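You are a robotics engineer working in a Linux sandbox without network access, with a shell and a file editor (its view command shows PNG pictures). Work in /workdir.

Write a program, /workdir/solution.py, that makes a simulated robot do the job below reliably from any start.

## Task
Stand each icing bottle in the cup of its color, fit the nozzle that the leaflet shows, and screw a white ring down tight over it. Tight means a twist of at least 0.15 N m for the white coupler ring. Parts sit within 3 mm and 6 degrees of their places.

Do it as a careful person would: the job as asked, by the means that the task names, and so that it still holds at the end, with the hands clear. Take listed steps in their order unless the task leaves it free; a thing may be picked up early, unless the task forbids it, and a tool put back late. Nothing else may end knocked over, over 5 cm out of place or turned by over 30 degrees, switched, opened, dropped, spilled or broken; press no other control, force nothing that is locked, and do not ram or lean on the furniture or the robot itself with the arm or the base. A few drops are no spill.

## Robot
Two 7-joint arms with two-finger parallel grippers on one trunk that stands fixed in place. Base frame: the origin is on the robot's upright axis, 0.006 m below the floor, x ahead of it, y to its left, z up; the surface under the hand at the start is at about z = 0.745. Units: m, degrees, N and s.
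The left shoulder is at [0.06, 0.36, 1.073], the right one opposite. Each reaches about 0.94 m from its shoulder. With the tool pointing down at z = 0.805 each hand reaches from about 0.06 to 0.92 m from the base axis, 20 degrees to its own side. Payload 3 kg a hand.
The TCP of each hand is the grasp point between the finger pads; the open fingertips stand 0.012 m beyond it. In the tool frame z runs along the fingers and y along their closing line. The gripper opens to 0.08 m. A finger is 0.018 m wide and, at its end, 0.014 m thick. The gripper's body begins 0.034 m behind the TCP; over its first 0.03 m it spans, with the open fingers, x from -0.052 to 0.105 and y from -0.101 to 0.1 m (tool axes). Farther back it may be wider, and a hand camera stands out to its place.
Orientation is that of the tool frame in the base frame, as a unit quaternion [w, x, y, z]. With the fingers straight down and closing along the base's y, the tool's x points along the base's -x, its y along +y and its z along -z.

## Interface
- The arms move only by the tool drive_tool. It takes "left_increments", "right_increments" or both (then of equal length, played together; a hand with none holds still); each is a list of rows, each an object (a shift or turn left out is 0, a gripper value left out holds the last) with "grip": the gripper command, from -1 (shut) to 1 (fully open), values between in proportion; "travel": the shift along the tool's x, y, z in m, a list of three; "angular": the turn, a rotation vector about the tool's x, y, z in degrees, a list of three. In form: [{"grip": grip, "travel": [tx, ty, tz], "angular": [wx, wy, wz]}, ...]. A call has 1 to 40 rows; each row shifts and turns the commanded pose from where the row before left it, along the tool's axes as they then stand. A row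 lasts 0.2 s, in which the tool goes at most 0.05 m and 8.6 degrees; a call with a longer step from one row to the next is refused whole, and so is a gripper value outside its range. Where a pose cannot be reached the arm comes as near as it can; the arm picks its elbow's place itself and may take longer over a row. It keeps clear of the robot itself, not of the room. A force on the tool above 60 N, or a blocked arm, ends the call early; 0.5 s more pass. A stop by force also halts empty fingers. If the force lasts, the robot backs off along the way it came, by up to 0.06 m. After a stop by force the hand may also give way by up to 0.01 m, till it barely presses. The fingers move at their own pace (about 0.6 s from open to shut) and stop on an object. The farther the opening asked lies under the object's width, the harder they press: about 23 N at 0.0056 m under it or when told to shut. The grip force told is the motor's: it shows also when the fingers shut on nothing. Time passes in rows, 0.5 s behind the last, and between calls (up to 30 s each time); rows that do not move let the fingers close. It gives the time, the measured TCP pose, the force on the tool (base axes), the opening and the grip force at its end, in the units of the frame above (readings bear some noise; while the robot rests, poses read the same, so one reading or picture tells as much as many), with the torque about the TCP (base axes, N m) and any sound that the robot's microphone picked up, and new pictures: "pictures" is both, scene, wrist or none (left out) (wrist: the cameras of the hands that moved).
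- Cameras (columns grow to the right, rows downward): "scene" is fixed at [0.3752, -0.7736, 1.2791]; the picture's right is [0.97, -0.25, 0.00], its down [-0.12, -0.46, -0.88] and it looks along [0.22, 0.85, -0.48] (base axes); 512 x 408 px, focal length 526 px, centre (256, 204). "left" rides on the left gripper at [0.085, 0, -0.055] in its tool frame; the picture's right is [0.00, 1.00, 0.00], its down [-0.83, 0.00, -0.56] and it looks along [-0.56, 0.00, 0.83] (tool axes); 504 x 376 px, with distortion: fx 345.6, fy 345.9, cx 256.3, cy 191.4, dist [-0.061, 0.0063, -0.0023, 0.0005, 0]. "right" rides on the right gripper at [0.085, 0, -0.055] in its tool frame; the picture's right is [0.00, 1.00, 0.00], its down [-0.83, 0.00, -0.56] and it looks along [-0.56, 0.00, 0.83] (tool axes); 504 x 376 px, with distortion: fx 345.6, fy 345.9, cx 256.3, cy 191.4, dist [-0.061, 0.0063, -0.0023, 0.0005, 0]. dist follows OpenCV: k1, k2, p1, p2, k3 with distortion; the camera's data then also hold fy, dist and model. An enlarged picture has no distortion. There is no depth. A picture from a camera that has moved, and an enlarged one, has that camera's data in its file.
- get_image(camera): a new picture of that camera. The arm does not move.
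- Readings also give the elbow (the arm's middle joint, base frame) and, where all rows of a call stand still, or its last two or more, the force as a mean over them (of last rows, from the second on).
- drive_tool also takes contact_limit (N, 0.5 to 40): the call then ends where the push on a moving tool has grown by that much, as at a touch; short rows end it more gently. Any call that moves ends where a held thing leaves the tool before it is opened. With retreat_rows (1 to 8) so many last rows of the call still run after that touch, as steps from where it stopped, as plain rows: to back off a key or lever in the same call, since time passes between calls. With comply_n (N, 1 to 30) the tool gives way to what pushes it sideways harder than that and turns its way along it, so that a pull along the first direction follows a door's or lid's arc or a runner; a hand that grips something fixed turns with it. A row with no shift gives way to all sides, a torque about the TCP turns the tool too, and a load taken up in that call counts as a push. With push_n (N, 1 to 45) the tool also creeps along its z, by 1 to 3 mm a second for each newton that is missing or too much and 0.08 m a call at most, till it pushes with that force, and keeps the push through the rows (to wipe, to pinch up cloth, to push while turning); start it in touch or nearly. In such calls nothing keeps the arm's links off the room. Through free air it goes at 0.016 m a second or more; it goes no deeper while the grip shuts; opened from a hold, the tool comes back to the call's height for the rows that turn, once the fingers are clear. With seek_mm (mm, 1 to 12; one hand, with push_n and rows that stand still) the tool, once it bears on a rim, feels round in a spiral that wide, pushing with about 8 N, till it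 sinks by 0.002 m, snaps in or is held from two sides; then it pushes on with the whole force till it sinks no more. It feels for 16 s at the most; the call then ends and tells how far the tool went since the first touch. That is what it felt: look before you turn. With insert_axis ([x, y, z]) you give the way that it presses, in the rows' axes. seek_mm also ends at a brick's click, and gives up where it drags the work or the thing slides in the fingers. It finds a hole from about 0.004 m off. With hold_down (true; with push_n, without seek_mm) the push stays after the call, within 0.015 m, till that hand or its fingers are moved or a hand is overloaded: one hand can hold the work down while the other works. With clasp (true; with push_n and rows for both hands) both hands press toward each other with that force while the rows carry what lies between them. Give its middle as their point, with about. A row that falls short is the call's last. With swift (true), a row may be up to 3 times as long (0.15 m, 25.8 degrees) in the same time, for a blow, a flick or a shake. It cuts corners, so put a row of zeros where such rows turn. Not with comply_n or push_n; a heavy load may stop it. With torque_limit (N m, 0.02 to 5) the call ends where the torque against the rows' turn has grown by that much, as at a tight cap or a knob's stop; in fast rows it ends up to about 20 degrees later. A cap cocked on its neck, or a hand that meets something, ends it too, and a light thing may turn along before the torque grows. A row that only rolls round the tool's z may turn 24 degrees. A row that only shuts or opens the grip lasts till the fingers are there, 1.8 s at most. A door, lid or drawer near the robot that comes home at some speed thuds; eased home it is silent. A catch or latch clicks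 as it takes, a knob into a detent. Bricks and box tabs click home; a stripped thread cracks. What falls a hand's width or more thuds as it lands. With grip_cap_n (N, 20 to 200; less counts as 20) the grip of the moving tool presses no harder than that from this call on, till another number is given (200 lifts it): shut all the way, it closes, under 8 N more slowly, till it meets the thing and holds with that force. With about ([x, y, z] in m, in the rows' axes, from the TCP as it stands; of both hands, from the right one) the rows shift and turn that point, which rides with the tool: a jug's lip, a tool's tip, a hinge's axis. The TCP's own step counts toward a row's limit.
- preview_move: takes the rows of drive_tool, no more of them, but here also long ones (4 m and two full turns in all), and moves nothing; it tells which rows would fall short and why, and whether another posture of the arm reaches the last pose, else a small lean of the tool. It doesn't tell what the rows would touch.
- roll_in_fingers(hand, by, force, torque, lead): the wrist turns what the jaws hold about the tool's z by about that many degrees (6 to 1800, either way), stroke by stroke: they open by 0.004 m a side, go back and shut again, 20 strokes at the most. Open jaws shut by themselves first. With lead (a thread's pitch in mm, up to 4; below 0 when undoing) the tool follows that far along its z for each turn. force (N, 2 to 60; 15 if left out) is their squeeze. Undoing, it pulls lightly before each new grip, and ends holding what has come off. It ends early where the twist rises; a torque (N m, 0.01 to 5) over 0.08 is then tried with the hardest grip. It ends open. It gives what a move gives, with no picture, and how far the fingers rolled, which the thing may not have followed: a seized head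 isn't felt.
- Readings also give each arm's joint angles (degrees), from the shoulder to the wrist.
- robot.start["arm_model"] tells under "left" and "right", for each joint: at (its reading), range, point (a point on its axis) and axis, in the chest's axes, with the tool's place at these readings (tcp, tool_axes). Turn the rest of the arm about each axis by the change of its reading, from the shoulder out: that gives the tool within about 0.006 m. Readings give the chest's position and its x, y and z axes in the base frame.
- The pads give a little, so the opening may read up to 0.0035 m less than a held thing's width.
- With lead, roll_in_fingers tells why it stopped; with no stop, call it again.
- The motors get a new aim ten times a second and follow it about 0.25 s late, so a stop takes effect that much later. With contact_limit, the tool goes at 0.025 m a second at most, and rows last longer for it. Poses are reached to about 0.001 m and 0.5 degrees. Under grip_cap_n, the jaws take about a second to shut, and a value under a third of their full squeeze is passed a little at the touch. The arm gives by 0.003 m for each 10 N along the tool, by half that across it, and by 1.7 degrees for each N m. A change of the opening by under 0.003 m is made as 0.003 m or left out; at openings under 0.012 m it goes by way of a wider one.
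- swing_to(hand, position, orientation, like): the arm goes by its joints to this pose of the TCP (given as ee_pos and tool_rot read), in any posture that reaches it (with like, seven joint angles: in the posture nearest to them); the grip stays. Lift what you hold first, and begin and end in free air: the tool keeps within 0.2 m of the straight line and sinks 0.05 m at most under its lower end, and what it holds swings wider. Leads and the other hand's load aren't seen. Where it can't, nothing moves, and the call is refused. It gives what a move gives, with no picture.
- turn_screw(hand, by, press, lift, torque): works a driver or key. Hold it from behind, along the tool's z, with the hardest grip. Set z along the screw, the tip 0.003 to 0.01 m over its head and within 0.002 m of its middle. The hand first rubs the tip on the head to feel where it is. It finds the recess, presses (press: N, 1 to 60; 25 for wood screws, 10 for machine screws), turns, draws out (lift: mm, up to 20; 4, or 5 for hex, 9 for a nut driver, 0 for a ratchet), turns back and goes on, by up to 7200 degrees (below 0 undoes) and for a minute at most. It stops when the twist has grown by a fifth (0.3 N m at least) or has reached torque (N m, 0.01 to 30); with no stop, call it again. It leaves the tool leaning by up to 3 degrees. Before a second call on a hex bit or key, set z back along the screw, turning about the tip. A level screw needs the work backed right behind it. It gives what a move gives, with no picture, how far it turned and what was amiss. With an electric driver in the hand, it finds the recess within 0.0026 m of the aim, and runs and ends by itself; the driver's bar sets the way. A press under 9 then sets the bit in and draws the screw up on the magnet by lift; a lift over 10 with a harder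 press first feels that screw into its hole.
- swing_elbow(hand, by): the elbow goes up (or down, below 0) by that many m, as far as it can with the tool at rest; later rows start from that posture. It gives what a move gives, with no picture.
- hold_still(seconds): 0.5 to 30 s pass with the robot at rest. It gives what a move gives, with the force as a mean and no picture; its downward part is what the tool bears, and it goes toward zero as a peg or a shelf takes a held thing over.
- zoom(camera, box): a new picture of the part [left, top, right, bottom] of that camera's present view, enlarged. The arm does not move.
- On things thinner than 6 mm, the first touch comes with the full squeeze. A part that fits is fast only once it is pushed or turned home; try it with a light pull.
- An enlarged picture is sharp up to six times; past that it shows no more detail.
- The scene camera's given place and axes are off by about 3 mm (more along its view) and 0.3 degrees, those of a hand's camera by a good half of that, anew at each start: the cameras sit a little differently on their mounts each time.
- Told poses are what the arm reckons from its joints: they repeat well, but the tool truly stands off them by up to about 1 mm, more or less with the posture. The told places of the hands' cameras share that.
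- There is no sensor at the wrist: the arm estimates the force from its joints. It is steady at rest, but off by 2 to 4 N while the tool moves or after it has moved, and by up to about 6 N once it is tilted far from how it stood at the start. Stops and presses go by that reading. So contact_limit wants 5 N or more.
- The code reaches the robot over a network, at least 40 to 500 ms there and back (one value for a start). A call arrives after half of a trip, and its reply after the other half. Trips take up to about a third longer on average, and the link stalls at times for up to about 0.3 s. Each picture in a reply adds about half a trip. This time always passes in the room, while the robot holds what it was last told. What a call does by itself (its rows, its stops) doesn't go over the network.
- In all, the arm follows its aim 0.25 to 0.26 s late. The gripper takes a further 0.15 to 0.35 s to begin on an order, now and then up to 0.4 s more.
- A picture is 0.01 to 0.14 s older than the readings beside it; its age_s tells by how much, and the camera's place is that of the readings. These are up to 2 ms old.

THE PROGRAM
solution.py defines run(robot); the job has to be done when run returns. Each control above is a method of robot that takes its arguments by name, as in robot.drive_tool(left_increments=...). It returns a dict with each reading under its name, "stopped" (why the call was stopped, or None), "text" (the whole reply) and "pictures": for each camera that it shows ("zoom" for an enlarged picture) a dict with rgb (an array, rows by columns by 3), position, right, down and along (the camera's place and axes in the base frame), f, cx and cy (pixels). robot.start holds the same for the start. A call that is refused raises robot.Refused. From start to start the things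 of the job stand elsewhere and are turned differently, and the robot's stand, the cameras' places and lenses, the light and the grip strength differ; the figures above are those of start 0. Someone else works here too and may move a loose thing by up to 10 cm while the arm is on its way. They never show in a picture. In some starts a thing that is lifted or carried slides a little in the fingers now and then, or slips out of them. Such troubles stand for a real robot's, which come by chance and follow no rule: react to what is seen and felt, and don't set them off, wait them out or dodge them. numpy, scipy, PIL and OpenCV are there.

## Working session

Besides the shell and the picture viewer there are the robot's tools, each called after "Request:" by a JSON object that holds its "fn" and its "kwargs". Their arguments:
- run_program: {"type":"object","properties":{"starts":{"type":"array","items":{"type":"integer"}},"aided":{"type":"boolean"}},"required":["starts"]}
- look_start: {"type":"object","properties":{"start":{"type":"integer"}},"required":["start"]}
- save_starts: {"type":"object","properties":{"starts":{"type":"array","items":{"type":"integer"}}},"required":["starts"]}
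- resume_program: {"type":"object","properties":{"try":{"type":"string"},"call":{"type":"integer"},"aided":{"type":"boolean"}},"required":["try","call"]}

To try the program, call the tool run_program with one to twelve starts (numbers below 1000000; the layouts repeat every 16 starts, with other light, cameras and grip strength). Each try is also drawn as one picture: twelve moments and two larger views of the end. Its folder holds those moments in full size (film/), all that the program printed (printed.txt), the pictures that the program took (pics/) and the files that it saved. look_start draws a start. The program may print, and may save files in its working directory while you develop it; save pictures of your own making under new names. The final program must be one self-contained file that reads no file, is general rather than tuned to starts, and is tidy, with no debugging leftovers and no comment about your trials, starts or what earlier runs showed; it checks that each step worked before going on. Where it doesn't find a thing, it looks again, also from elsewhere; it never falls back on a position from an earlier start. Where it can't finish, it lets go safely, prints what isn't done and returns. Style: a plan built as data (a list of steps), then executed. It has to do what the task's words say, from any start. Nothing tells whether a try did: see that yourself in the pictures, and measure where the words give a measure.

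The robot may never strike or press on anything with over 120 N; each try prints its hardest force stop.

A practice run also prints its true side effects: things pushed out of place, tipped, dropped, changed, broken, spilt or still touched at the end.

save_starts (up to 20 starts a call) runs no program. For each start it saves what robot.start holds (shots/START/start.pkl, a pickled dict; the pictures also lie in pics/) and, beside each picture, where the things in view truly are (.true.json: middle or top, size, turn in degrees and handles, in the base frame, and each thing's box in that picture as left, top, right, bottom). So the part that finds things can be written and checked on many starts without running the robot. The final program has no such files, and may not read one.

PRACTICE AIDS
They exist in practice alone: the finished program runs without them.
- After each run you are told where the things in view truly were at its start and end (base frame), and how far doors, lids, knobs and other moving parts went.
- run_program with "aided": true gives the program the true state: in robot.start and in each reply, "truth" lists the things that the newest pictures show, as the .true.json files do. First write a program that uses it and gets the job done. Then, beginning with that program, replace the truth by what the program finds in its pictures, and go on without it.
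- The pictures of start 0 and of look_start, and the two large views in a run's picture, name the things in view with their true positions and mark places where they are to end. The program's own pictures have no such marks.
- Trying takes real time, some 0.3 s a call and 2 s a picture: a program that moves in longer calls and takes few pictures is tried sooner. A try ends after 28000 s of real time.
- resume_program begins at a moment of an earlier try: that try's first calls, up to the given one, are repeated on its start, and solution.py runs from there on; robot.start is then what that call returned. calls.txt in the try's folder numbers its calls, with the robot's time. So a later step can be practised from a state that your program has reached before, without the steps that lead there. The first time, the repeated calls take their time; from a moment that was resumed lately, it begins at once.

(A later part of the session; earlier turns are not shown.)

```bash
cd /workdir; cat src/40_arm.py src/45_planner.py
```

```text
# ---------------------------------------------------------------------------- arms

Posture = namedtuple('Posture', 'wrist elbow stretch bend twist')
BRISK, GENTLE = 48 * MM, 3 * MM  # the length of a row
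HOVER = 55 * MM                  # how far back along its axis the tool begins and ends a grasp


class Arm:
    """One arm with its gripper and its camera."""
    UPPER_ARM, FOREARM, WRIST, HAND = 0.3266, 0.3928, 0.088, 0.207
    FOREARM_CRANK = 12
    RESTING_JOINTS = [0, -48, 0, 149, 0, 80, 0]  # the elbow straight behind the shoulder

    def __init__(self, robot, side):
        self.robot, self.side = robot, side
        self.sign = 1 if side == 'left' else -1
        self.note(robot.start)
        self.shoulder = np.add(robot.start['chest position'], robot.start['arm_model'][side]['point'][0])
        self.rest = Pose(self.shoulder + [0.3, -0.02 * self.sign, 0.08], DOWN)
        self.calibrate(View(self.picture()))

    def calibrate(self, view):
        """Find how the camera sits on its mount, from where it shows the fingers."""
        self.camera = self.tool.inverse() @ Pose(view.eye, view.axes)
        edges = Gripper(self.opening).finger_edges()
        seeds = [Thing(edges, 1, self.tool.shifted(by * MM)) for by in lattice([-2, 2], [-2, 2], [-4, 0, 4])]
        fits = [refine(seed, [view], UPRIGHT, spans=(1.5, 0.8, 0.3)) for seed in seeds]
        fingers = max(fits, key=lambda fit: fit.match)
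        self.mount = -self.tool.local(fingers.pose.pos) * (fingers.match > 0.55)

    # Readings

    def note(self, reply):
        w, x, y, z = reply[self.side + '_tool_rot']
        self.tool = Pose(np.array(reply[self.side + '_ee_pos']), Rotation.from_quat([x, y, z, w]).as_matrix())
        self.force = np.array(reply[self.side + '_contact_force'])
        self.torque = np.array(reply[self.side + '_ft_torque'])
        self.opening = reply[self.side + '_gripper_width']
        self.elbow = np.array(reply[self.side + '_elbow'])
        return reply['stopped']

    def picture(self):
        return self.robot.get_image(camera=self.side)['pictures'][self.side]

    def look(self, leaflet=None):
        shift = self.tool.rot @ self.mount
        view = View(self.picture(), shift, Gripper(self.opening).finger_corners(self.tool), leaflet)
        self.tool = Pose(view.eye - shift, view.axes) @ self.camera.inverse()
        return view

    # Reach

    def posture(self, tool):
        """How the arm stands with its elbow in the plane of the shoulder and the tool's axis."""
        flange = tool.pos - self.HAND * tool.axis - self.shoulder
        outward = unit(flange - flange @ tool.axis * tool.axis)
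        wrist = flange - self.WRIST * outward
        a, b, c = self.UPPER_ARM, self.FOREARM, norm(wrist)
        at_shoulder, at_wrist = np.degrees(np.arccos(np.clip(
            [(a * a + c * c - b * b) / (2 * a * c), (b * b + c * c - a * a) / (2 * b * c)], -1, 1)))
        elbow = turn(np.cross(tool.axis, outward), at_shoulder) @ wrist * a / c
        return Posture(self.shoulder + wrist, self.shoulder + elbow, c,
                       angle(wrist, tool.axis) - at_wrist - self.FOREARM_CRANK,
                       wrap(angle_about(outward, -tool.rot[:, 0], tool.axis) - 45 * self.sign))

    def strain(self, tool):
        """Near 0 for an easy pose, more toward the arm's limits and infinite beyond them."""
        _, elbow, stretch, bend, twist = self.posture(tool)
        from_other_hand = norm(tool.pos[:2] - self.rest.pos[:2] * [1, -1])
        slack = np.array([(0.695 - stretch) / 0.04, (stretch - 0.21) / 0.06, (bend + 15) / 30,
                          (150 - abs(twist)) / 40, (from_other_hand - 0.22) / 0.1,
                          (elbow[0] - self.shoulder[0] + 0.05) / 0.1])
        return np.inf if slack.min() < 0 else np.sum(np.maximum(1 - slack, 0) ** 2)

    def winding(self, tool):
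        """A small cost for how far the wrist has to turn from where it is now."""
        return abs(self.posture(tool).twist - self.posture(self.tool).twist) / 400

    def upright(self, point, twist=0):
        """The tool straight down at a point, its wrist so far from the middle of its range."""
        return Pose(point, DOWN @ turn(Z, twist - self.posture(Pose(point, DOWN)).twist))

    def way(self, start, goal, step=BRISK):
        """Poses from start to goal that roll the wrist the way its range allows."""
        tip = Rotation.from_matrix(swing(start.axis, goal.axis))
        twist = self.posture(goal).twist - self.posture(start).twist
        roll = twist + wrap(angle_about(tip.apply(start.rot[:, 0]), goal.rot[:, 0], goal.axis) - twist)
        shift, lean = goal.pos - start.pos, tip.as_rotvec(degrees=True)
        count = int(max(norm(shift) / step, np.hypot(norm(lean), roll) / 8.4)) + 1
        return [Pose(start.pos + share * shift, turn(lean, share) @ start.rot @ turn(Z, share * roll))
                for share in np.linspace(0, 1, count + 1)]

    # Motion

    def drive(self, rows, **options):
        """Play the rows; tells why they were stopped, if they were."""
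        for first in range(0, len(rows), 40):
            increments = {self.side + '_increments': rows[first:first + 40]}
            stopped = self.note(self.robot.drive_tool(**increments, **options))
            if stopped:
                return stopped
        return None

    def glide(self, goal, step=BRISK, **options):
        poses = self.way(self.tool, goal, step)
        return self.drive([{'travel': a.local(b.pos).tolist(),
                            'angular': Rotation.from_matrix(a.rot.T @ b.rot).as_rotvec(degrees=True).tolist()}
                           for a, b in zip(poses, poses[1:])], **options)

    def move(self, goal, step=BRISK):
        """Go to a pose through free air."""
        stopped = self.glide(goal, step)
        if stopped:
            raise Setback(stopped)

    def settle(self, goal, within=0.7 * MM):
        """Let the arm come to rest, and take out what its last move left over."""
        for _ in range(3):
            self.wait(0.7)
            if self.tool.is_near(goal, within, 1.2):
                return
            self.move(goal)
        if not self.tool.is_near(goal, within + 3 * MM, 4):
            raise Setback(f'the {self.side} arm fell short of a pose')

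    def feel(self, goal, step=GENTLE, force=7):
        """Go toward a pose; tells whether something was touched on the way."""
        return bool(self.glide(goal, step, contact_limit=force))

    def back_off(self):
        self.move(self.tool.shifted(-HOVER * self.tool.axis), 20 * MM)

    def wriggle(self):
        """Feel round under a light push till what is held sinks onto its seat."""
        self.drive([{'travel': [0, 0, 0]}] * 3, push_n=8, seek_mm=4)

    def shift(self, by, rows):
        """Shift the pose that the motors aim at, wherever the tool is held up."""
        return self.drive([{'travel': (by @ self.tool.rot / rows).tolist()}] * rows)

    def roll(self, degrees, step):
        rows = int(abs(degrees) / step) + 1
        return self.drive([{'angular': [0, 0, degrees / rows]}] * rows)

    def grip(self, opening):
        """Open or shut the fingers.  A stop halts them, so the order is then given again."""
        for _ in range(3):
            if not self.drive([{'grip': float(np.clip(opening / 0.04 - 1, -1, 1))}], grip_cap_n=20):
                return

    def wait(self, seconds):
        self.note(self.robot.hold_still(seconds=seconds))

    def fold(self):
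        """Draw back to the resting pose by the joints, so that the elbow cannot swing out."""
        self.note(self.robot.swing_to(hand=self.side, position=self.rest.pos.tolist(),
                                      orientation=[0, 0, 1, 0], like=self.RESTING_JOINTS))

    def raise_elbow(self):
        """Bring the elbow back up if it has wandered."""
        sag = self.posture(self.tool).elbow[2] - self.elbow[2]
        if sag > 0.012:
            with suppress(self.robot.Refused):
                self.note(self.robot.swing_elbow(hand=self.side, by=float(sag)))


# ------------------------------------------------------------------------ planning

PAD = 7 * MM     # where the pads bear on a part, beyond the tool's centre point
HEADINGS = range(0, 360, 15)
LEAN = 60        # the most that the tool leans
DETOUR = 3       # the cost of going by way of the table
PITCHES = {way * pitch for way in (1, -1)
           for pitch in (0, 12, 24, 35, 42, 48, 54, 60, 70, 85, 100, 120, 126, 132, 140, 150, 179)}
RIGHTING = {'bottle': 18, 'nozzle': 27, 'ring': 35}  # let go at this tilt, a part falls on its foot
RISES = {'bottle': (0, 4), 'nozzle': (0, 5, 12, 18, 22, 26), 'ring': (0, -3, 4, -7)}  # of the grasp, in mm

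# A way to hold a part where it is or is to be: the tool's pose, and the opening to come and go with.
Hold = namedtuple('Hold', 'cost arm part tool opening')


def grasp_of(part, pitch, rise):
    """The tool's pose in a part's frame, pitched about the line on which the fingers close."""
    usual = {'bottle': part.shape.height * part.scale + 3 * MM - PALM - PAD, 'ring': 11 * MM, 'nozzle': 0}
    corner = (FINGERTIP - PAD) * np.cos(np.radians(pitch)) + 9 * MM * abs(np.sin(np.radians(pitch)))
    rot = turn(Y, pitch) @ DOWN
    return Pose((max(usual[part.kind], corner + 2.7 * MM) + rise) * Z - PAD * rot[:, 2], rot)


def width_at(part, tool):
    """How thick a part is between the fingertips."""
    lowest = part.nominal(tool.world(FINGERTIP * Z + 9 * MM * np.array([X, -X])))[:, 2].min()
    return 2 * part.scale * part.shape.radius_at(max(lowest, 3 * MM))


class Room:
    """Finds routes and viewpoints that keep clear of all that the scene holds now."""

    def __init__(self, scene, without=()):
        self.scene, self.things = scene, scene.things(without)
        self.points = np.float32(np.concatenate([scene.fixed.data] + [thing.skin for thing in self.things]))
        self.tree = cKDTree(self.points)

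    def distances(self, points):
        to_things, _ = self.tree.query(points, distance_upper_bound=0.1)
        return np.minimum(to_things, points[:, 2] - self.scene.table)

    def crowding(self, arm, gripper, tool):
        """Near 0 with room all round the hand, more near things and infinite where it would touch."""
        least = np.where(gripper.is_finger, 1 * MM, 2.5 * MM)
        over_table = gripper.lows(tool) - self.scene.table - least
        if over_table.min() < 0 or self.distances(np.array(arm.posture(tool)[:2])).min() < 0.08:
            return np.inf
        slack = np.append(gripper.gaps(tool, self.points) - least, over_table[~gripper.is_finger].min())
        return np.inf if slack.min() < 0 else np.sum(np.maximum(1 - slack / (10 * MM), 0) ** 2)

    def screened(self, point, eye):
        """The share of the sight lines to around a point that other things block."""
        points = point + lattice(*[(-8 * MM, 8 * MM)] * 3)
        screens = [thing for thing in self.things if 0.02 < norm((thing.middle - point)[:2]) < 0.2]
        return np.any([screen.hides(points, eye) for screen in screens + [self.scene.leaflet]], 0).mean()

    def route(self, arm, goal, load=None):
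        """Up, across and down, no higher than needed.  load is a held part's skin in the tool's frame."""
        gripper, table = Gripper(arm.opening), self.scene.table

        def clear(tool):
            return (gripper.gaps(tool, self.points).min() >= AMPLE
                    and gripper.lows(tool).min() > table + AMPLE
                    and (load is None or self.distances(tool.world(load)).min() > AMPLE))

        lowest = table + 0.12 if load is None else max(table + 0.04, arm.tool.pos[2])
        for height in lowest + np.arange(0, 0.3, 0.015):
            start, end = (pose.shifted(max(height - pose.pos[2], 0) * Z) for pose in (arm.tool, goal))
            if clear(end) and all(map(clear, arm.way(start, end, AMPLE))):
                break
        return [corner for corner, other in ((start, arm.tool), (end, goal))
                if norm(corner.pos - other.pos) > 3 * MM] + [goal]

    def viewpoints(self, arm, point, distance, count, headings):
        """Tool poses from which the camera sees a point well, each from another side."""
        gripper, options = Gripper(0.08), []
        for heading, slope, farther in itertools.product(headings, (56, 44, 68, 34), (0, 0.04, 0.1)):
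            rot = turn(Z, heading) @ turn(Y, slope - 56) @ DOWN
            tool = Pose(point - rot @ arm.camera.world((distance + farther) * Z), rot)
            cost = arm.strain(tool) + abs(slope - 56) / 40 + 8 * farther
            if cost < np.inf and gripper.lows(tool).min() > self.scene.table + 0.1:
                options.append((cost + arm.winding(tool), heading, tool))
        chosen = {}
        for blocked, apart in itertools.product((0.1, 0.5, 1.1), (280 / count, 100, 50)):
            for _, heading, tool in sorted(options, key=lambda option: option[0]):
                if (len(chosen) < count and all(abs(wrap(heading - other)) > apart for other in chosen)
                        and self.crowding(arm, gripper, tool) == 0
                        and self.screened(point, tool.world(arm.camera.pos)) < blocked):
                    chosen[heading] = tool
        return list(chosen.values())


class Transfer(Room):
    """Chooses how to take a part and put it on its seat, or else on the table on the way to a target."""

    def __init__(self, scene, arms, part, seat=None, target=None):
        super().__init__(scene, [part])
        self.arms, self.part, self.seat = arms, part, seat
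        self.target = (seat or part).middle if target is None else target
        self.spots = {}

    def best_hold(self, arm, parts, grasp):
        """The best among several poses of one part to hold it in, or None."""
        best = None
        for part in parts:
            tool = part.pose @ grasp
            way = [tool.shifted(-share * HOVER * tool.axis) for share in (0, 0.2, 0.5, 1)]
            cost = max(arm.strain(way[0]), arm.strain(way[-1])) + arm.winding(tool)
            cost += sum(tool.is_near(failed, 8 * MM, 25) for failed in self.scene.botched)
            if cost >= (best.cost if best else np.inf):
                continue
            for margin in (13 * MM, 8 * MM, 4.5 * MM):
                gripper = Gripper(min(width_at(part, tool) + 2 * margin, 0.08), closing=margin)
                total = cost + self.crowding(arm, gripper, tool) + (13 - margin / MM) ** 2 / 80
                if total < (best.cost if best else np.inf):
                    total += 2 * self.screened(part.middle, way[-1].world(arm.camera.pos))
                if total < (best.cost if best else np.inf) \
                        and all(self.crowding(arm, gripper, pose) < np.inf for pose in way[1:]):
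                    best = Hold(total, arm, part, tool, gripper.opening)
        return best

    def free_spots(self, arm):
        """Bare places in front of the caddy, from which one hand can go on to the target."""
        scene = self.scene
        spots = np.insert(scene.spots[::23], 2, scene.table + 0.02, 1)
        tall = self.points[:, 2] > scene.table + (0.01 if self.part.kind == 'bottle' else 0.05)
        spots = spots[(spots[:, 0] > scene.spots[:, 0].min() + 0.12)
                      & (spots[:, 0] < min(cup.middle[0] for cup in scene.cups.values()) - 0.02)
                      & (cKDTree([cup.middle for cup in scene.cups.values()]).query(spots)[0] > 0.11)
                      & (cKDTree(self.points[::3, :2]).query(spots[:, :2])[0] > 0.05)
                      & (cKDTree(self.points[tall][::3, :2]).query(spots[:, :2])[0] > 0.075)]
        nearest = min(self.arms, key=lambda hand: norm(hand.shoulder - self.target))
        onward = arm if arm.strain(arm.upright(self.target)) < 0.7 else nearest
        costs = [sum(hand.strain(hand.upright(spot)) for hand in {arm, onward})
                 + 2 * norm(spot - self.part.middle) + norm(spot - self.target) for spot in spots]
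        chosen = []
        for index in np.argsort(costs):
            if costs[index] < np.inf and all(norm(spots[index] - spot) > 0.06 for spot in chosen):
                chosen.append(spots[index])
        return chosen[:8]

    def setting_down(self, arm, grasp):
        """How to set the part down from this grasp, or None.  On the table it is to stand, or to
        lean so little that it falls on its foot, or at least to lie with its top toward the robot."""
        part, pitch = self.part, angle_about(-Z, grasp.axis, Y)
        headings = [turn(Z, heading) for heading in HEADINGS]
        if self.seat and abs(pitch) < 10:
            hold = self.best_hold(arm, [part.placed(self.seat.middle, rot) for rot in headings], grasp)
            if hold:
                return hold
        if arm not in self.spots:
            self.spots[arm] = self.free_spots(arm)
        for tilt, spot in itertools.product((0, 10, RIGHTING[part.kind], 90, 180), self.spots[arm]):
            if tilt < part.tilt + 30 and abs(abs(pitch) - tilt) <= LEAN:
                tipped = turn(Y, -np.copysign(tilt, pitch))
                middle = np.append(spot[:2], self.scene.table + part.scale * part.shape.droop(tipped[:, 2]))
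                poses = [part.placed(middle, rot @ tipped) for rot in headings]
                hold = self.best_hold(arm, [p for p in poses if tilt != 90 or p.pose.axis[0] < -0.6], grasp)
                if hold:
                    return hold._replace(cost=hold.cost + DETOUR + (tilt / 25) ** 2)
        return None

    def picking_up(self, within=np.inf):
        """How to take the part so that it can be set down well, within this cost; or None."""
        part, (x, y, _) = self.part, self.part.pose.axis
        frame = turn(Z, np.degrees(np.arctan2(y, x))) @ turn(Y, part.tilt)
        poses = [part.placed(part.middle, frame @ turn(Z, heading)) for heading in HEADINGS]
        options = sorted((abs(pitch) / 30 + abs(rise) / 6, pitch, rise) for pitch in PITCHES
                         for rise in RISES[part.kind] if abs(abs(pitch) - part.tilt) <= LEAN)
        best = None
        for (cost, pitch, rise), arm in itertools.product(options, self.arms):
            budget = (best.cost if best else within) - cost
            least = DETOUR if pitch or not self.seat else 0
            grasp = grasp_of(part, pitch, rise * MM)
            start = least < budget and self.best_hold(arm, poses, grasp)
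            end = start and start.cost + least < budget and self.setting_down(arm, grasp)
            if end and start.cost + end.cost < budget:
                best = start._replace(cost=cost + start.cost + end.cost)
        return best
```

```bash
cd /workdir; cat src/20_vision.py; cat dev/tail.py dev/ev.sh dev/sum.sh dev/ed.py; ls; ls runs 2>/dev/null | tail -15
```

```text
# -------------------------------------------------------------------------- vision

def sample(image, pixels):
    """Interpolated values of an image at pixels given as column + 1j * row."""
    flat = np.reshape(pixels, (len(pixels), -1))
    values = cv2.remap(image, np.float32(flat.real), np.float32(flat.imag), cv2.INTER_LINEAR)
    return values.reshape(np.shape(pixels) + image.shape[2:])


def as_complex(pairs):
    return pairs[..., 0] + 1j * pairs[..., 1]


def as_pairs(numbers):
    return np.float32(np.stack([numbers.real, numbers.imag], -1))


class View:
    """A picture, redrawn stereographically so that small shapes are nowhere skewed.

    Pixels are complex numbers.  An edge's direction is kept squared, which makes the two
    ways of crossing it the same.
    """

    def __init__(self, picture, shift=0.0, screens=(), leaflet=None):
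        self.eye = np.array(picture['position']) + shift
        self.axes = np.array([picture[key] for key in ('right', 'down', 'along')]).T
        rows, columns = picture['rgb'].shape[:2]
        lens = np.array([[picture['f'], 0, picture['cx'] - 0.5],
                         [0, picture.get('fy', picture['f']), picture['cy'] - 0.5],
                         [0, 0, 1]])
        k1, k2, p1, p2, k3 = distortion = np.array(picture.get('dist', np.zeros(5)), float)
        spots = lattice(np.linspace(0, columns - 1, 9), np.linspace(0, rows - 1, 9))
        flat = as_complex(cv2.undistortPoints(spots[:, None], lens, distortion))
        extent = as_pairs(2 * flat.ravel() / (1 + np.sqrt(1 + abs(flat.ravel()) ** 2)))
        self.focal = columns / np.ptp(extent[:, 0])
        self.centre = -self.focal * complex(*extent.min(0))
        row, column = np.mgrid[:int(self.focal * np.ptp(extent[:, 1])), :columns]
        bent = (column + 1j * row - self.centre) / self.focal
        flat = bent / (1 - abs(bent) ** 2 / 4)
        r2 = abs(flat) ** 2
        flat = (flat * (1 + r2 * (k1 + r2 * (k2 + r2 * k3)))
                + complex(p2, p1) * 2 * r2 + complex(p2, -p1) * flat ** 2)
        u, v = flat.real * lens[0, 0] + lens[0, 2], flat.imag * lens[1, 1] + lens[1, 2]
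        self.rgb = sample(np.float32(picture['rgb']), u + 1j * v)
        valid = np.uint8((u > 0) & (u < columns - 1) & (v > 0) & (v < rows - 1))
        for corners in screens:
            cv2.fillConvexPoly(valid, cv2.convexHull(np.int32(as_pairs(self.project(corners)))), 0)
        self.valid = cv2.erode(valid, np.ones((7, 7)), borderValue=0)
        self.leaflet = leaflet  # once known, it screens what lies behind it
        self.find_edges()

    def find_edges(self):
        level = cv2.GaussianBlur(self.rgb, (0, 0), 0.7)
        slope = (cv2.Scharr(level, -1, 1, 0) + 1j * cv2.Scharr(level, -1, 0, 1)) / 32
        slope /= cv2.GaussianBlur(level, (0, 0), 6) + 25
        shade = slope.mean(-1, keepdims=True)
        squared = (shade ** 2 + 2 * (slope - shade) ** 2).mean(-1) * self.valid
        size = np.float32(np.sqrt(abs(squared)))
        self.faint = max(0.012, 3 * np.percentile(size[self.valid > 0], 40))
        self.gradient = as_pairs(squared)
        way = squared / (size ** 2 + 1e-12)
        row, column = np.indices(size.shape)
        here, across = column + 1j * row, np.sqrt(way)
        crest = (size >= sample(size, here + across)) & (size > sample(size, here - across))
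        self.edges = as_pairs(way * crest * self.sureness(size))

    def sureness(self, contrast):
        return np.clip(contrast / self.faint - 0.6, 0, 1)

    def project(self, points):
        seen = (points - self.eye) @ self.axes
        return self.centre + 2 * self.focal * as_complex(seen) / (norm(seen) + seen[..., 2])

    def index(self, pixels):
        rows, columns = self.valid.shape
        return (np.int32(np.clip(pixels.imag + 0.5, 0, rows - 1)) * columns
                + np.int32(np.clip(pixels.real + 0.5, 0, columns - 1)))

    def sees(self, points):
        seen = self.valid.take(self.index(self.project(points))) > 0
        return seen & ~self.leaflet.hides(points, self.eye) if self.leaflet else seen

    def grain(self, points):
        """Metres per pixel at these points."""
        seen = points - self.eye
        return (norm(seen) + seen @ self.axes[:, 2]) / (2 * self.focal)

    def cover(self, things):
        """Mask of the pixels that the things fill."""
        mask = np.zeros_like(self.valid)
        for thing in things:
            dots = np.zeros_like(mask)
            dots.put(self.index(self.project(thing.skin)), 1)
            size = 2 * int(1.5 * MM / self.grain(thing.middle) + 1) + 1
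            mask |= cv2.dilate(dots, np.ones((size, size)))
        return mask

    def nearest_edges(self, pixels, normals, span):
        """For each pixel, the offset along its normal to a like edge, and that edge's merit."""
        offsets = np.arange(-np.ceil(2 * span) - 1, np.ceil(2 * span) + 1.1, 0.5)
        squared = as_complex(sample(self.gradient, pixels[:, None] + normals[:, None] * offsets))
        along = np.maximum((squared * np.conj(normals[:, None] ** 2)).real, 0)
        contrast = np.sqrt(along)
        low, mid, high = contrast[:, :-4], contrast[:, 2:-2], contrast[:, 4:]
        peak = (mid >= contrast[:, 1:-3]) & (mid > contrast[:, 3:-1])
        place = offsets[2:-2] + np.clip((high - low) / (4 * mid - 2 * low - 2 * high + 1e-9), -0.5, 0.5)
        merit = peak * self.sureness(mid) * (along / (abs(squared) + 1e-12))[:, 2:-2] ** 2
        merit *= np.exp(-0.5 * (place / span) ** 2)
        best = np.arange(len(pixels)), (merit * mid ** 0.3).argmax(1)
        return place[best], merit[best]


def visible_outline(thing, view, others):
    """Points and tangents of the edges that a view shows of a thing, thinned out where they crowd."""
    grain = view.grain(thing.middle)
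    step = max(2.5 * grain, 1.2 * MM)
    points, tangents = thing.outline(view.eye, step)
    seen = view.sees(points)
    for other in others:
        seen[seen] = ~other.hides(points[seen], view.eye)
    _, apart = np.unique(np.round(view.project(points[seen]) * grain / (0.8 * step)), return_index=True)
    return points[seen][apart], tangents[seen][apart]


# Colours, as log(red / green) + 1j * log(blue / green).
PALETTE = {'pink': 0.37 + 0.15j, 'yellow': 0.04 - 0.85j, 'green': -0.58 - 0.45j, 'white': -0.08 - 0.06j,
           'gold': -0.12 - 0.74j, 'silver': -0.22 - 0.05j, 'blue': -0.57 + 0.34j}


def chroma(rgb):
    red, green, blue = np.moveaxis(np.log(rgb + 10), -1, 0)
    return red - green + 1j * (blue - green)


def nearest_colour(tint, names):
    return min(names, key=lambda name: abs(PALETTE[name] - tint))


def tint_of(thing, views, others=()):
    """The chroma of a thing's coat."""
    coat, colours = thing.pose.world(thing.shape.coat * thing.scale), [np.zeros((1, 3))]
    for view in views:
        seen = view.sees(coat)
        for screen in [thing, *others]:
            seen[seen] = ~screen.hides(coat[seen], view.eye)
        colours.append(view.rgb.reshape(-1, 3)[np.unique(view.index(view.project(coat[seen])))])
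    return chroma(np.median(np.concatenate(colours), 0))


# How far a fit may go: shifts (mm), turns (degrees) and size (percent).
ANY_POSE = (20, 20, 20, 30, 30, 30, 0)
UPRIGHT = (20, 20, 20, 0, 0, 0, 0)
LEVEL = (20, 20, 0, 0, 0, 0, 0)
ANY_SIZE = (20, 20, 20, 0, 0, 0, 5)
JITTER = 0.4 * MM  # about how far each view is off, beside the others


def refine(thing, views, freedom=ANY_POSE, others=(), spans=(2.5, 1.6, 1.0, 0.7), axes=np.eye(3)):
    """Pull a thing's outline onto the edges of the views, seeking them spans mm away.
    The unknowns are its shift, turn and size, and for each view a small drift of the picture."""
    thing = replace(thing, match=0.0)
    allowed = np.append(np.array(freedom) * np.repeat([MM, np.radians(1), 0.01], [3, 3, 1]),
                        np.repeat([JITTER / view.grain(thing.middle) for view in views], 2))
    others = [o for o in others if norm(o.middle - thing.middle) < 0.15]
    moved = np.zeros(len(allowed))
    for span in spans:
        outlines = [(i, *visible_outline(thing, view, others)) for i, view in enumerate(views)]
        outlines = [(i, thing.nominal(points), tangents @ thing.pose.rot)
                    for i, points, tangents in outlines if len(points) > 8]
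        if not outlines:
            return replace(thing, match=0.0)
        for _ in range(2):
            rows, offsets, merits = [], [], []
            drifts = as_complex((moved * allowed)[7:].reshape(-1, 2))
            for i, points, tangents in outlines:
                view, points, tiny = views[i], thing.pose.world(points * thing.scale), 1e-5
                pixels = view.project(points)
                normals = 1j * (view.project(points + tiny * tangents @ thing.pose.rot.T) - pixels)
                normals /= abs(normals) + 1e-12
                rates = view.project(points[:, None] + tiny * np.eye(3)) - pixels[:, None]
                rates = (rates * np.conj(normals[:, None])).real / tiny
                lever = points - thing.middle
                rows.append(np.c_[rates @ axes, np.cross(lever, rates) @ axes, np.sum(lever * rates, 1),
                                  np.kron(np.eye(len(views))[i], as_pairs(normals))])
                offset, merit = view.nearest_edges(
                    pixels + drifts[i], normals, max(span * MM / view.grain(thing.middle), 0.8))
                offsets.append(offset)
                merits.append(merit)
            rows, offsets, merits = map(np.concatenate, (rows, offsets, merits))
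            rows = rows * allowed
            weighted = rows.T * merits * 0.2
            step = np.linalg.solve(weighted @ rows + np.eye(len(moved)), weighted @ offsets - moved)
            moved += step
            step *= allowed
            middle = thing.middle + axes @ step[:3]
            rot = Rotation.from_rotvec(axes @ step[3:6]).as_matrix() @ thing.pose.rot
            thing.scale *= 1 + step[6]
            thing.pose = Pose(middle - rot[:, 2] * thing.scale * thing.shape.height / 2, rot)
            thing.match = merits.sum() / (len(merits) + 8)
    return thing


class Search:
    """Scores many poses of a shape at once against the edges that known things leave over."""
    POINTS = 48
    templates = {}

    def __init__(self, views, known, near):
        self.views, self.fields, self.free = views, [], []
        for view in views:
            blur = max(1.5 * MM / view.grain(near), 1.3)
            free = view.valid & ~view.cover(known)
            field = cv2.GaussianBlur(view.edges * free[..., None], (0, 0), blur)
            field = as_complex(field) * blur * np.sqrt(2 * np.pi)
            self.fields.append(np.complex64(field / np.maximum(abs(field), 1)))
            self.free.append(free)

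    @classmethod
    def template(cls, shape):
        """Flat outlines of a shape (points, squared normals), seen 0 to 180 degrees off its axis."""
        if shape not in cls.templates:
            outlines = []
            for off_axis in np.arange(2.5, 180, 5):
                frame = Pose(shape.height / 2 * Z, turn(Y, off_axis))
                points, tangents = shape.outline(frame.world(0.3 * Z), 0.7 * MM)
                ends = frame.local(np.stack([points, points + 1e-4 * tangents]))
                flat, ahead = as_complex(ends) * 0.3 / (0.3 - ends[..., 2])
                length = np.cumsum(abs(ahead - flat))
                picks = np.searchsorted(length, (np.arange(cls.POINTS) + 0.5) / cls.POINTS * length[-1])
                way = (ahead - flat)[picks]
                outlines.append((flat[picks], -(way / abs(way)) ** 2))
            cls.templates[shape] = np.complex64(outlines)
        return cls.templates[shape]

    def busy(self, middles, reach):
        """Which places have edges around them in most views that show them."""
        votes = np.zeros(len(middles))
        for view, field, free in zip(self.views, self.fields, self.free):
            at = view.index(view.project(middles))
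            size = int(2 * reach / np.median(view.grain(middles))) | 1
            amount = cv2.blur(abs(field), (size, size)).take(at)
            votes += view.sees(middles) * free.take(at) * np.where(amount > 0.07, 1, -2)
        return votes > 0

    def scores(self, shape, scale, middles, axes):
        total, counted = np.zeros(len(middles)), np.zeros(len(middles))
        for view, field, free in zip(self.views, self.fields, self.free):
            seen = view.sees(middles)
            sight, pixels = unit(view.eye - middles[seen]), view.project(middles[seen])
            facing = np.sum(sight * axes[seen], -1)
            across = unit(facing[:, None] * sight - axes[seen] + 1e-9)
            zoom = (view.project(middles[seen] + MM * across) - pixels) / MM
            outline = self.template(shape)[np.int32(np.degrees(np.arccos(0.9999 * facing)) / 5)]
            around = np.complex64(zoom * scale)[:, None] * outline[:, 0]
            at = view.index(np.complex64(pixels)[:, None] + around)
            agreement = (field.take(at) * np.conj(outline[:, 1])).mean(1)
            total[seen] += (agreement * np.conj(zoom / (abs(zoom) + 1e-9)) ** 2).real
            counted[seen] += free.take(at).mean(1)
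        return total / (counted + 0.5)

    def best(self, shape, scale, spots, levels, axes, count):
        """The best distinct poses with the middle over one of the spots, the lowest point
        on one of the levels and one of the axes."""
        rise = np.mean(levels) + shape.droop(axes).mean()
        spots = spots[self.busy(np.c_[spots, np.full(len(spots), rise)], shape.reach)]
        spot, level, way = lattice(*(np.arange(len(a)) for a in (spots, levels, axes))).T
        middles = np.c_[spots[spot], np.array(levels)[level] + scale * shape.droop(axes)[way]]
        axes = axes[way]
        scores = np.concatenate([[]] + [self.scores(shape, scale, middles[i:i + 5000], axes[i:i + 5000])
                                        for i in range(0, len(middles), 5000)])
        found, left = [], np.argsort(-scores)[:30000]
        while len(left) and len(found) < count and scores[left[0]] > 0.12:
            middle, axis = middles[left[0]], axes[left[0]]
            pose = Pose(middle - axis * scale * shape.height / 2, swing(Z, axis))
            found.append(Thing(shape, scale, pose, match=scores[left[0]]))
            left = left[(norm(middles[left] - middle) > 0.5 * shape.reach) | (axes[left] @ axis < 0.8)]
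        return found


def directions(*tilts):
    """Directions at these angles from straight up, some 15 degrees apart all round."""
    return np.concatenate([Solid.circle(np.sin(tilt), np.cos(tilt), np.radians(15))[0]
                           for tilt in np.radians(tilts)])


STANDING = directions(0)
RESTING = {'bottle': directions(0, 90), 'nozzle': directions(0, 15, 102), 'ring': directions(0, 15, 90, 180)}
ANY_AXIS = directions(*range(0, 181, 15))




# ---- development logging
import time as _time, pickle as _pickle, traceback as _tb
np.set_printoptions(precision=4, suppress=True, linewidth=200)
_LOG = open('log.txt', 'w'); _S = {'clock': 0, 'n': 0, 'pics': 0, 'truth': []}
def _log(*a): print('%4d %6.1f %5.0f' % (_S['n'], _S['clock'], _time.process_time()), *a, file=_LOG, flush=True)
def _mm(v): return (np.array(v) * 1e3).round(1)
class _Robot:
    def __init__(s, r):
        s._r = r; s.Refused = r.Refused; s.start = dict(r.start)
        if 'arm_model' not in s.start:
            s.start = dict(r.hold_still(seconds=0.5)); s.start['arm_model'] = {'left': {'point': [[0.06, 0.36, 0]]}, 'right': {'point': [[0.06, -0.36, 0]]}}
    def __getattr__(s, name):
        def f(**k):
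            if _S['pics'] > 330: raise RuntimeError('too many pictures')
            r = getattr(s._r, name)(**k); _S['n'] += 1; _S['clock'] = r.get('clock', _S['clock'])
            if name == 'get_image':
                _S['pics'] += 1; _S['truth'] = r.get('truth', []); _S['pic'] = r['pictures'][k['camera']]; _log('    pic', _S['pics'])
            elif 'left_ee_pos' in r:
                h = k.get('hand') or ('left' if 'left_increments' in k else 'right' if 'right_increments' in k else _S.get('h', 'left')); _S['h'] = h
                extra = ' | '.join(x for x in r['text'].split('\n') if x and not x.startswith(('left_', 'right_', 'chest', 'clock', 'left joints allow', 'right joints allow')))
                _log('    ' + name[:5], h[0], len(k.get(h + '_increments', [])), 'cl' * ('contact_limit' in k), r[h + '_ee_pos'], 'F', r[h + '_contact_force'], 'Tz', r[h + '_ft_torque'][2], 'w', r[h + '_gripper_width'], 'g', r[h + '_grip_force'], 'j', [int(j) for j in r[h + '_joint angles']], 'ey %.2f' % r[h + '_elbow'][1], ('!! ' + extra[:160]) if extra else '')
            return r
        return f
def _desc(t):
    s = '%s %s t%.0f m%.2f' % (t, _mm(t.middle), t.tilt, t.match)
    c = [x for x in _S['truth'] if x['name'].split()[0] == t.colour and x['name'].split()[-1] == t.kind]
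    if c:
        x = min(c, key=lambda x: norm(t.middle - x['centre'])); s += ' err%s/%s' % (_mm(t.middle - x['centre']), x.get('tilt'))
    return s
def _wrap(cls, name, before=None, after=None):
    g = getattr(cls, name)
    def f(s, *a, **k):
        b = before(s, *a, **k) if before else None
        r = g(s, *a, **k)
        if after: after(s, r, b, *a, **k)
        return r
    setattr(cls, name, f)
for _n in ('survey', 'read_leaflet', 'take_stock', 'clear_caddy', 'fit', 'tighten', 'recover'):
    _wrap(Job, _n, lambda s, *a, n=_n: _log('==', n, *a))
_wrap(Job, 'search', lambda s, w: w() and _log('== search', w()))
_wrap(Job, 'take_stock', None, lambda s, *a: _log('  walled', [str(p) for p in s.walled_in]))
_wrap(Arm, 'wriggle', lambda s: s.tool, lambda s, r, b: _log('  WRIGGLE', _mm(s.tool.pos - b.pos)))
_wr = wrench
def wrench(*a):
    r = _wr(*a); _log('  TWIST %.2f' % r); return r
_print = print
def print(*a, **k):
    if 'file' in k: _print(*a, **k)
    else:
        _log('  SAY', *a)
        if a[0].startswith(('All', 'Not')): _print(a[0][:200])
def _look(s, v, b, *a): v.src = (_S['pic'], s.tool.rot @ s.mount, Gripper(s.opening).finger_corners(s.tool)); v.num = _S['pics']
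_wrap(Arm, 'look', None, _look)
def _dump(tag, views, **k): _pickle.dump(dict(views=[v.src for v in views], **k), open('%s%03d.pkl' % (tag, views[-1].num), 'wb'))
def _pk(t): return (t.kind, t.colour, t.scale, tuple(t.pose), t.match)
def _sc(s): return dict(table=s.table, scale=s.scale, parts=[_pk(t) for t in s.parts], cups=[_pk(t) for t in s.cups.values()])
def _upd0(s, views): _S['u'] = views[-1].num; _dump('upd', views, **_sc(s)); return {t: t.pose for t in s.things()}
def _upd1(s, r, old, views):
    for t in old:
        if t not in s.things(): _log('  LOST', _S['u'], _desc(t))
    for t in s.things():
        if t not in old: _log('  NEW', _S['u'], _desc(t))
        elif t.pose is not old[t]: _log('  seen', _S['u'], _desc(t), 'd', _mm(t.pose.pos - old[t].pos))
_wrap(Scene, 'update', _upd0, _upd1)
_wrap(Scene, '__init__', lambda s, v: _dump('sur', sum(v, [])), lambda s, r, b, v: _pickle.dump(dict(fixed=s.fixed.data, spots=s.spots, leaflet=(tuple(s.leaflet.frame), s.leaflet.width, s.leaflet.height)), open('scene.pkl', 'wb')))
_wrap(Job, 'survey', None, lambda s, *a: [_log('  table %.4f scale %.3f' % (s.scene.table, s.scene.scale), [_mm(x.mount) for x in s.arms])] + [_log('  has', _desc(t)) for t in s.scene.things()])
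_wrap(Leaflet, 'read', lambda s, v: _dump('leaf', [v]), lambda s, r, *a: _log('  leaflet', r))
def _hold(h): return h and '%s cost %.2f pitch %.0f lean %.0f twist %.0f open %.0f at %s tilt %.0f' % (h.arm.side, h.cost, angle(-h.tool.axis, h.part.pose.axis), angle(-h.tool.axis, Z), h.arm.posture(h.tool).twist, h.opening * 1e3, _mm(h.tool.pos), h.part.tilt)
def _pu0(s, **k): _S['pu'] = 1
def _pu1(s, r, b, **k): _S['pu'] = 0; k or _log('  PICK', s.part, _hold(r))
_wrap(Transfer, 'picking_up', _pu0, _pu1)
_wrap(Transfer, 'setting_down', None, lambda s, r, *a: _S.get('pu') or _log('  PUT', _hold(r)))
def _true(s):
    t = s.carried(); c = [x for x in _S['truth'] if x['name'].split()[0] == t.colour and x['name'].split()[-1] == t.kind]
    if not c: return ''
    x = min(c, key=lambda x: norm(t.middle - x['centre'])); return 'true off %s tilt %s' % (_mm((x['centre'] - t.middle) @ s.arm.tool.rot), x.get('tilt'))
def _cg0(s, h, v): _dump('hand', [v], held=_pk(s.held), tool=tuple(s.arm.tool), truth=_S['truth'], **_sc(s.scene))
_wrap(Job, 'sight_of', _cg0, lambda s, r, b, h, v: _log('  inhand0' if h is s.held else '  inhand1', r, 'm%.2f' % r.match, 'd', _mm(r.middle - h.middle)[1:], 'size %.3f' % (r.scale / h.scale), _true(s)))
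_wrap(Job, 'has_slid', None, lambda s, r, *a: r and _log('  SLID'))
_wrap(Job, 'lower', lambda s, *a: s.arm.tool, lambda s, r, b, tool, e: _log('  lower', _mm(r), 'aim', _mm(tool.pos - b.pos)[:2], 'end', _mm(s.arm.tool.pos - tool.pos)))
_wrap(Press, 'turn', None, lambda s, r, *a: _log('  turn z', _mm(r[0]), 'T', r[1], 'F', s.arm.force - s.idle, 'off', _mm(s.arm.tool.pos - s.spot)[:2]))
_wrap(Setback, '__init__', lambda s, *a: _log('  SETBACK', *a))
_run = run
def run(robot):
    try:
        _run(_Robot(robot))
    except Exception:
        _log(_tb.format_exc()); _print('CRASH', _tb.format_exc()[-300:])
    finally:
        _log('== end')
_wrap(Job, 'follow_leads', lambda s: s.scene.leads and _log('  LEADS', [_desc(t) for t in s.scene.leads[:3]]))
#!/bin/bash
# ev.sh RUN from to [pattern to drop]
grep -v "    drive\|    hold\|    swing\|    pic\|  turn z\|  has\|LEADS\|  SAY .*: " /workdir/runs/$1/log.txt | grep -v "${4:-zzzz}" | sed 's/  */ /g; s/; the commanded.*//' | awk -v a=$2 -v b=$3 '$1>=a && $1<=b' | cut -d' ' -f1-3,5- | cut -c1-140
#!/bin/bash
# events of note
for d in /workdir/runs/$1*; do r=$(basename $d); echo "## $r ey $(grep -h ' drive l \| swing l ' $d/log.txt | grep -o 'ey [0-9.]*' | sort | tail -1 | cut -c4-) pics $(grep -c '  pic' $d/log.txt) T $(grep TWIST $d/log.txt | awk '{print $NF}' | tr '\n' ' ') wr $(grep -c WRIGGLE $d/log.txt) slid $(grep -c SLID $d/log.txt)"
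grep 'SETBACK\|LOST\|NEW\|== search\|Traceback\|heard\|leant' $d/log.txt | sed 's/ drive.*!!//; s/ hold_.*!!//; s/  */ /g' | cut -d' ' -f2,5- | cut -c1-${3:-105} | head -${2:-12}; done
import glob
def sub(a,b,n=1):
    fs=[f for f in sorted(glob.glob('/workdir/src/*.py')) if a in open(f).read()]
    c=sum(open(f).read().count(a) for f in fs); assert c==n,(c,a)
    for f in fs:
        s=open(f).read(); open(f,'w').write(s.replace(a,b))
def between(a,b,new):
    fs=[f for f in sorted(glob.glob('/workdir/src/*.py')) if a in open(f).read()]; assert len(fs)==1,(fs,a)
    s=open(fs[0]).read(); assert s.count(a)==1,a; i=s.index(a); j=s.index(b,i+1) if b else len(s)
    open(fs[0],'w').write(s[:i]+new+s[j:])
data
dev
log.txt
pics
runs
shots
solution.py
src
start0
044_start218
046_start215
047_start215
048_start215
048_start217
048_start218
048_start224
048_start225
048_start226
048_start227
048_start228
048_start229
048_start230
048_start233
048_start234
```

```bash
cd /workdir; dev/sum.sh 048_start227 40 130; cat src/15_gripper.py
```

```text
## 048_start227 ey 0.36 pics 331 T 0.46 0.45  wr 0 slid 2
652 LOST 91 white ring [ 500.4 -216.3 752.6] t0 m0.00 err[ -0.6 -21.3 0.6]/0
652 NEW 91 white ring [ 501. -196. 752.5] t0 m0.75 err[-0. -1. 0.5]/0
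678 LOST 98 green bottle [ 613.8 -218.4 792.2] t0 m0.75 err[-0.2 -3.4 -1.8]/7
678 LOST 98 blue nozzle [ 612.9 -218.2 848.8] t0 m0.70 err[ -1.1 -10.2 0.8]/7
678 LOST 98 white ring [ 614. -218.4 834.3] t0 m0.00 err[-0. -8.4 -1.7]/7
678 == search ['green']
690 LOST 103 white ring [ 792.2 -327.1 764.4] t118 m0.60 err[ 178.2 -117.1 -71.6]/7
732 LOST 120 green bottle [ 612.5 -209.4 791.2] t9 m0.59 err[-1.5 5.6 -2.8]/7
736 LOST 122 white ring [ 804.6 -128.6 757.7] t123 m0.43 err[186.6 5.4 -65.3]/0
744 LOST 124 white ring [ 792.9 -164.1 764.8] t135 m0.36 err[174.9 -30.1 -58.2]/0
756 LOST 129 green bottle [ 602.8 -218.7 780.5] t69 m0.37 err[-11.2 -3.7 -13.5]/7
766 LOST 134 white ring [812.1 -45.3 774. ] t147 m0.52 err[191.1 3.7 -49. ]/0
773 LOST 136 white ring [ 691.4 -289.3 761.5] t83 m0.45 err[ 77.4 -79.3 -74.5]/7
785 LOST 141 white ring [793.3 9. 762.7] t136 m0.37 err[172.3 58. -60.3]/0
803 LOST 148 white ring [666.5 -59.6 777.2] t99 m0.46 err[ 45.5 -10.6 -45.8]/0
811 LOST 150 white ring [ 654.9 -223.3 764.4] t104 m0.38 err[-82.1 -53.3 0.4]/90
811 NEW 150 green bottle [ 614.9 -214.9 794.6] t8 m0.71 err[-0.1 0.1 0.6]/8
819 LOST 152 white ring [ 663.3 -144.9 778.7] t79 m0.44 err[ 45.3 -10.9 -44.3]/0
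819 NEW 152 white ring [ 736.3 -170.7 765.2] t90 m0.62 err[-0.7 -0.7 1.2]/90
835 NEW 156 blue nozzle [ 724.5 -156.8 763.2] t108 m0.59 err[-1.5 -0.8 3.2]/106
893 LOST 167 blue nozzle [ 560. -335.9 767.9] t90 m0.00 err[ 8. -2.9 9.9]/111
893 == search ['blue']
899 LOST 170 white ring [ 737. -170.2 765.4] t91 m0.73 err[119. -36.2 -57.6]/0
903 LOST 172 white ring [815.3 -10.6 772.9] t133 m0.66 err[194.3 38.4 -50.1]/0
911 NEW 174 blue nozzle [ 552.5 -333.7 757.1] t110 m0.60 err[ 0.5 -0.7 -0.9]/111
959 LOST 186 blue nozzle [ 551.9 -333.3 759.8] t116 m0.69 err[-38.1 75.7 -5.2]/0
959 LOST 186 white ring [ 587.7 -400.2 762.6] t35 m0.00 err[-2.3 7.8 10.6]/0
959 NEW 186 white ring [ 589.7 -408.1 753.2] t0 m0.60 err[-0.3 -0.1 1.2]/0
959 NEW 186 blue nozzle [ 590.7 -411.4 765.5] t0 m0.49 err[ 0.7 -2.4 0.5]/0
994 LOST 195 white ring [ 589.2 -408. 752.6] t0 m0.77 err[ -24.8 -188. -80.4]/0
994 == search ['white']
1536.5 203 white ring [ 546.3 -123.2 762.6] t89 m0.38 err[-71.7 10.8 -60.4]/0
1599.9 220 white ring [ 659.8 -185. 762.9] t62 m0.45 err[ 41.8 -51. -60.1]/0
1627.6 225 white ring [ 798. -217.7 771.1] t140 m0.44 err[184. 2.3 -61.9]/0
1653.8 230 white ring [ 314.1 -164.7 756.6] t152 m0.37 err[-303.9 -30.7 -66.4]/0
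1664.7 233 blue nozzle [ 615.2 -220.3 852.5] t0 m0.38 err[ 1.2 -0.3 6.5]/0
1688.3 235 white ring [ 706.6 -432.8 763.1] t136 m0.46 err[ 92.6 -212.8 -69.9]/0
1701.5 237 white ring [ 660.4 -416. 765.2] t108 m0.37 err[ 46.4 -196. -67.8]/0
1742.7 244 white ring [ 658. -129.6 763. ] t75 m0.42 err[ 40. 4.4 -60. ]/0
1774.9 249 white ring [ 673.4 -200.3 767.4] t76 m0.37 err[ 59.4 19.7 -65.6]/0
# ------------------------------------------------------------------------- gripper

FINGERTIP = 12 * MM  # how far the fingertips stand beyond the tool's centre point
PALM = 34 * MM       # and how far behind it the gripper's body begins
AMPLE = 20 * MM      # a gap that is wide enough to pass at speed

# Rounded boxes in the tool frame, in mm: low corner, high corner, rounding.
# A finger's y counts from the face of its pad.
FINGER = np.array([(-9, 0, -8, 9, 14.5, 12, 0), (-10, 4, -15, 10, 20, -8, 0),
                   (-10.5, 4, -34, 10.5, 26.5, -15, 0)])
BODY = np.array([(-22, -102, -60, 22, 102, -34, 0), (-32, -102, -105, 32, 102, -60, 0),
                 (-52, -35, -83, -28, 35, -45, 0), (94, -4, -67, 94, 4, -67, 19),
                 (30, -8, -100, 90, 8, -70, 0), (0, 0, -170, 0, 0, -135, 52),
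                 (0, 0, -250, 0, 0, -200, 65)])
FINGER_EDGES = np.array([((8.0, 13.0, 10.2), (8.0, 0.5, 10.1)), ((8.5, 9.25, 8.2), (8.5, 9.2, -5.05)),
                         ((8.5, 14.15, 7.9), (8.5, 14.25, -5.05)), ((8.5, 7.7, -5.75), (-8.3, 8.25, -5.25)),
                         ((8.9, 15.55, -6.0), (9.5, 18.1, -10.85))])


class Gripper:
    """The room that a gripper takes up at some opening, or as each finger closes from there by some way."""

    def __init__(self, opening, closing=0):
        self.opening = opening
        boxes = np.concatenate([FINGER, FINGER, BODY]) * MM
        self.is_finger = np.arange(len(boxes)) < 2 * len(FINGER)
        boxes[self.is_finger, 1] -= closing
        self.centres = (boxes[:, :3] + boxes[:, 3:6]) / 2
        self.halves = (boxes[:, 3:6] - boxes[:, :3]) / 2
        self.rounding = boxes[:, 6]
        self.centres[self.is_finger, 1] += opening / 2
        self.centres[:len(FINGER), 1] *= -1

    def gaps(self, tool, points):
        """Distance from each box to the nearest of the points, up to AMPLE."""
        points = np.float32(tool.rot.T) @ points.T - np.float32(tool.pos @ tool.rot)[:, None]
        x, y, z = points
        points = points[:, (abs(x) < 0.14) & (abs(y) < 0.13) & (z < FINGERTIP + AMPLE)]
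        gaps = []
        for centre, half, rounding in zip(self.centres, self.halves, self.rounding):
            beside = points[:, abs(points[2] - centre[2]) < half[2] + rounding + AMPLE]
            beyond = np.maximum(abs(beside - centre[:, None]) - half[:, None], 0)
            gaps.append(min(np.sqrt((beyond ** 2).sum(0).min(initial=1)) - rounding, AMPLE))
        return np.array(gaps)

    def lows(self, tool):
        """Height of the lowest point of each box."""
        return tool.world(self.centres)[:, 2] - self.halves @ abs(tool.rot[2]) - self.rounding

    def finger_corners(self, tool):
        corners = self.centres[:, None] + self.halves[:, None] * lattice(*[(-1, 1)] * 3)
        return tool.world(corners[self.is_finger])

    def finger_edges(self):
        edges = FINGER_EDGES + self.opening / 2 / MM * Y
        return Wire(np.concatenate([edges, edges * [1, -1, 1]]))
```

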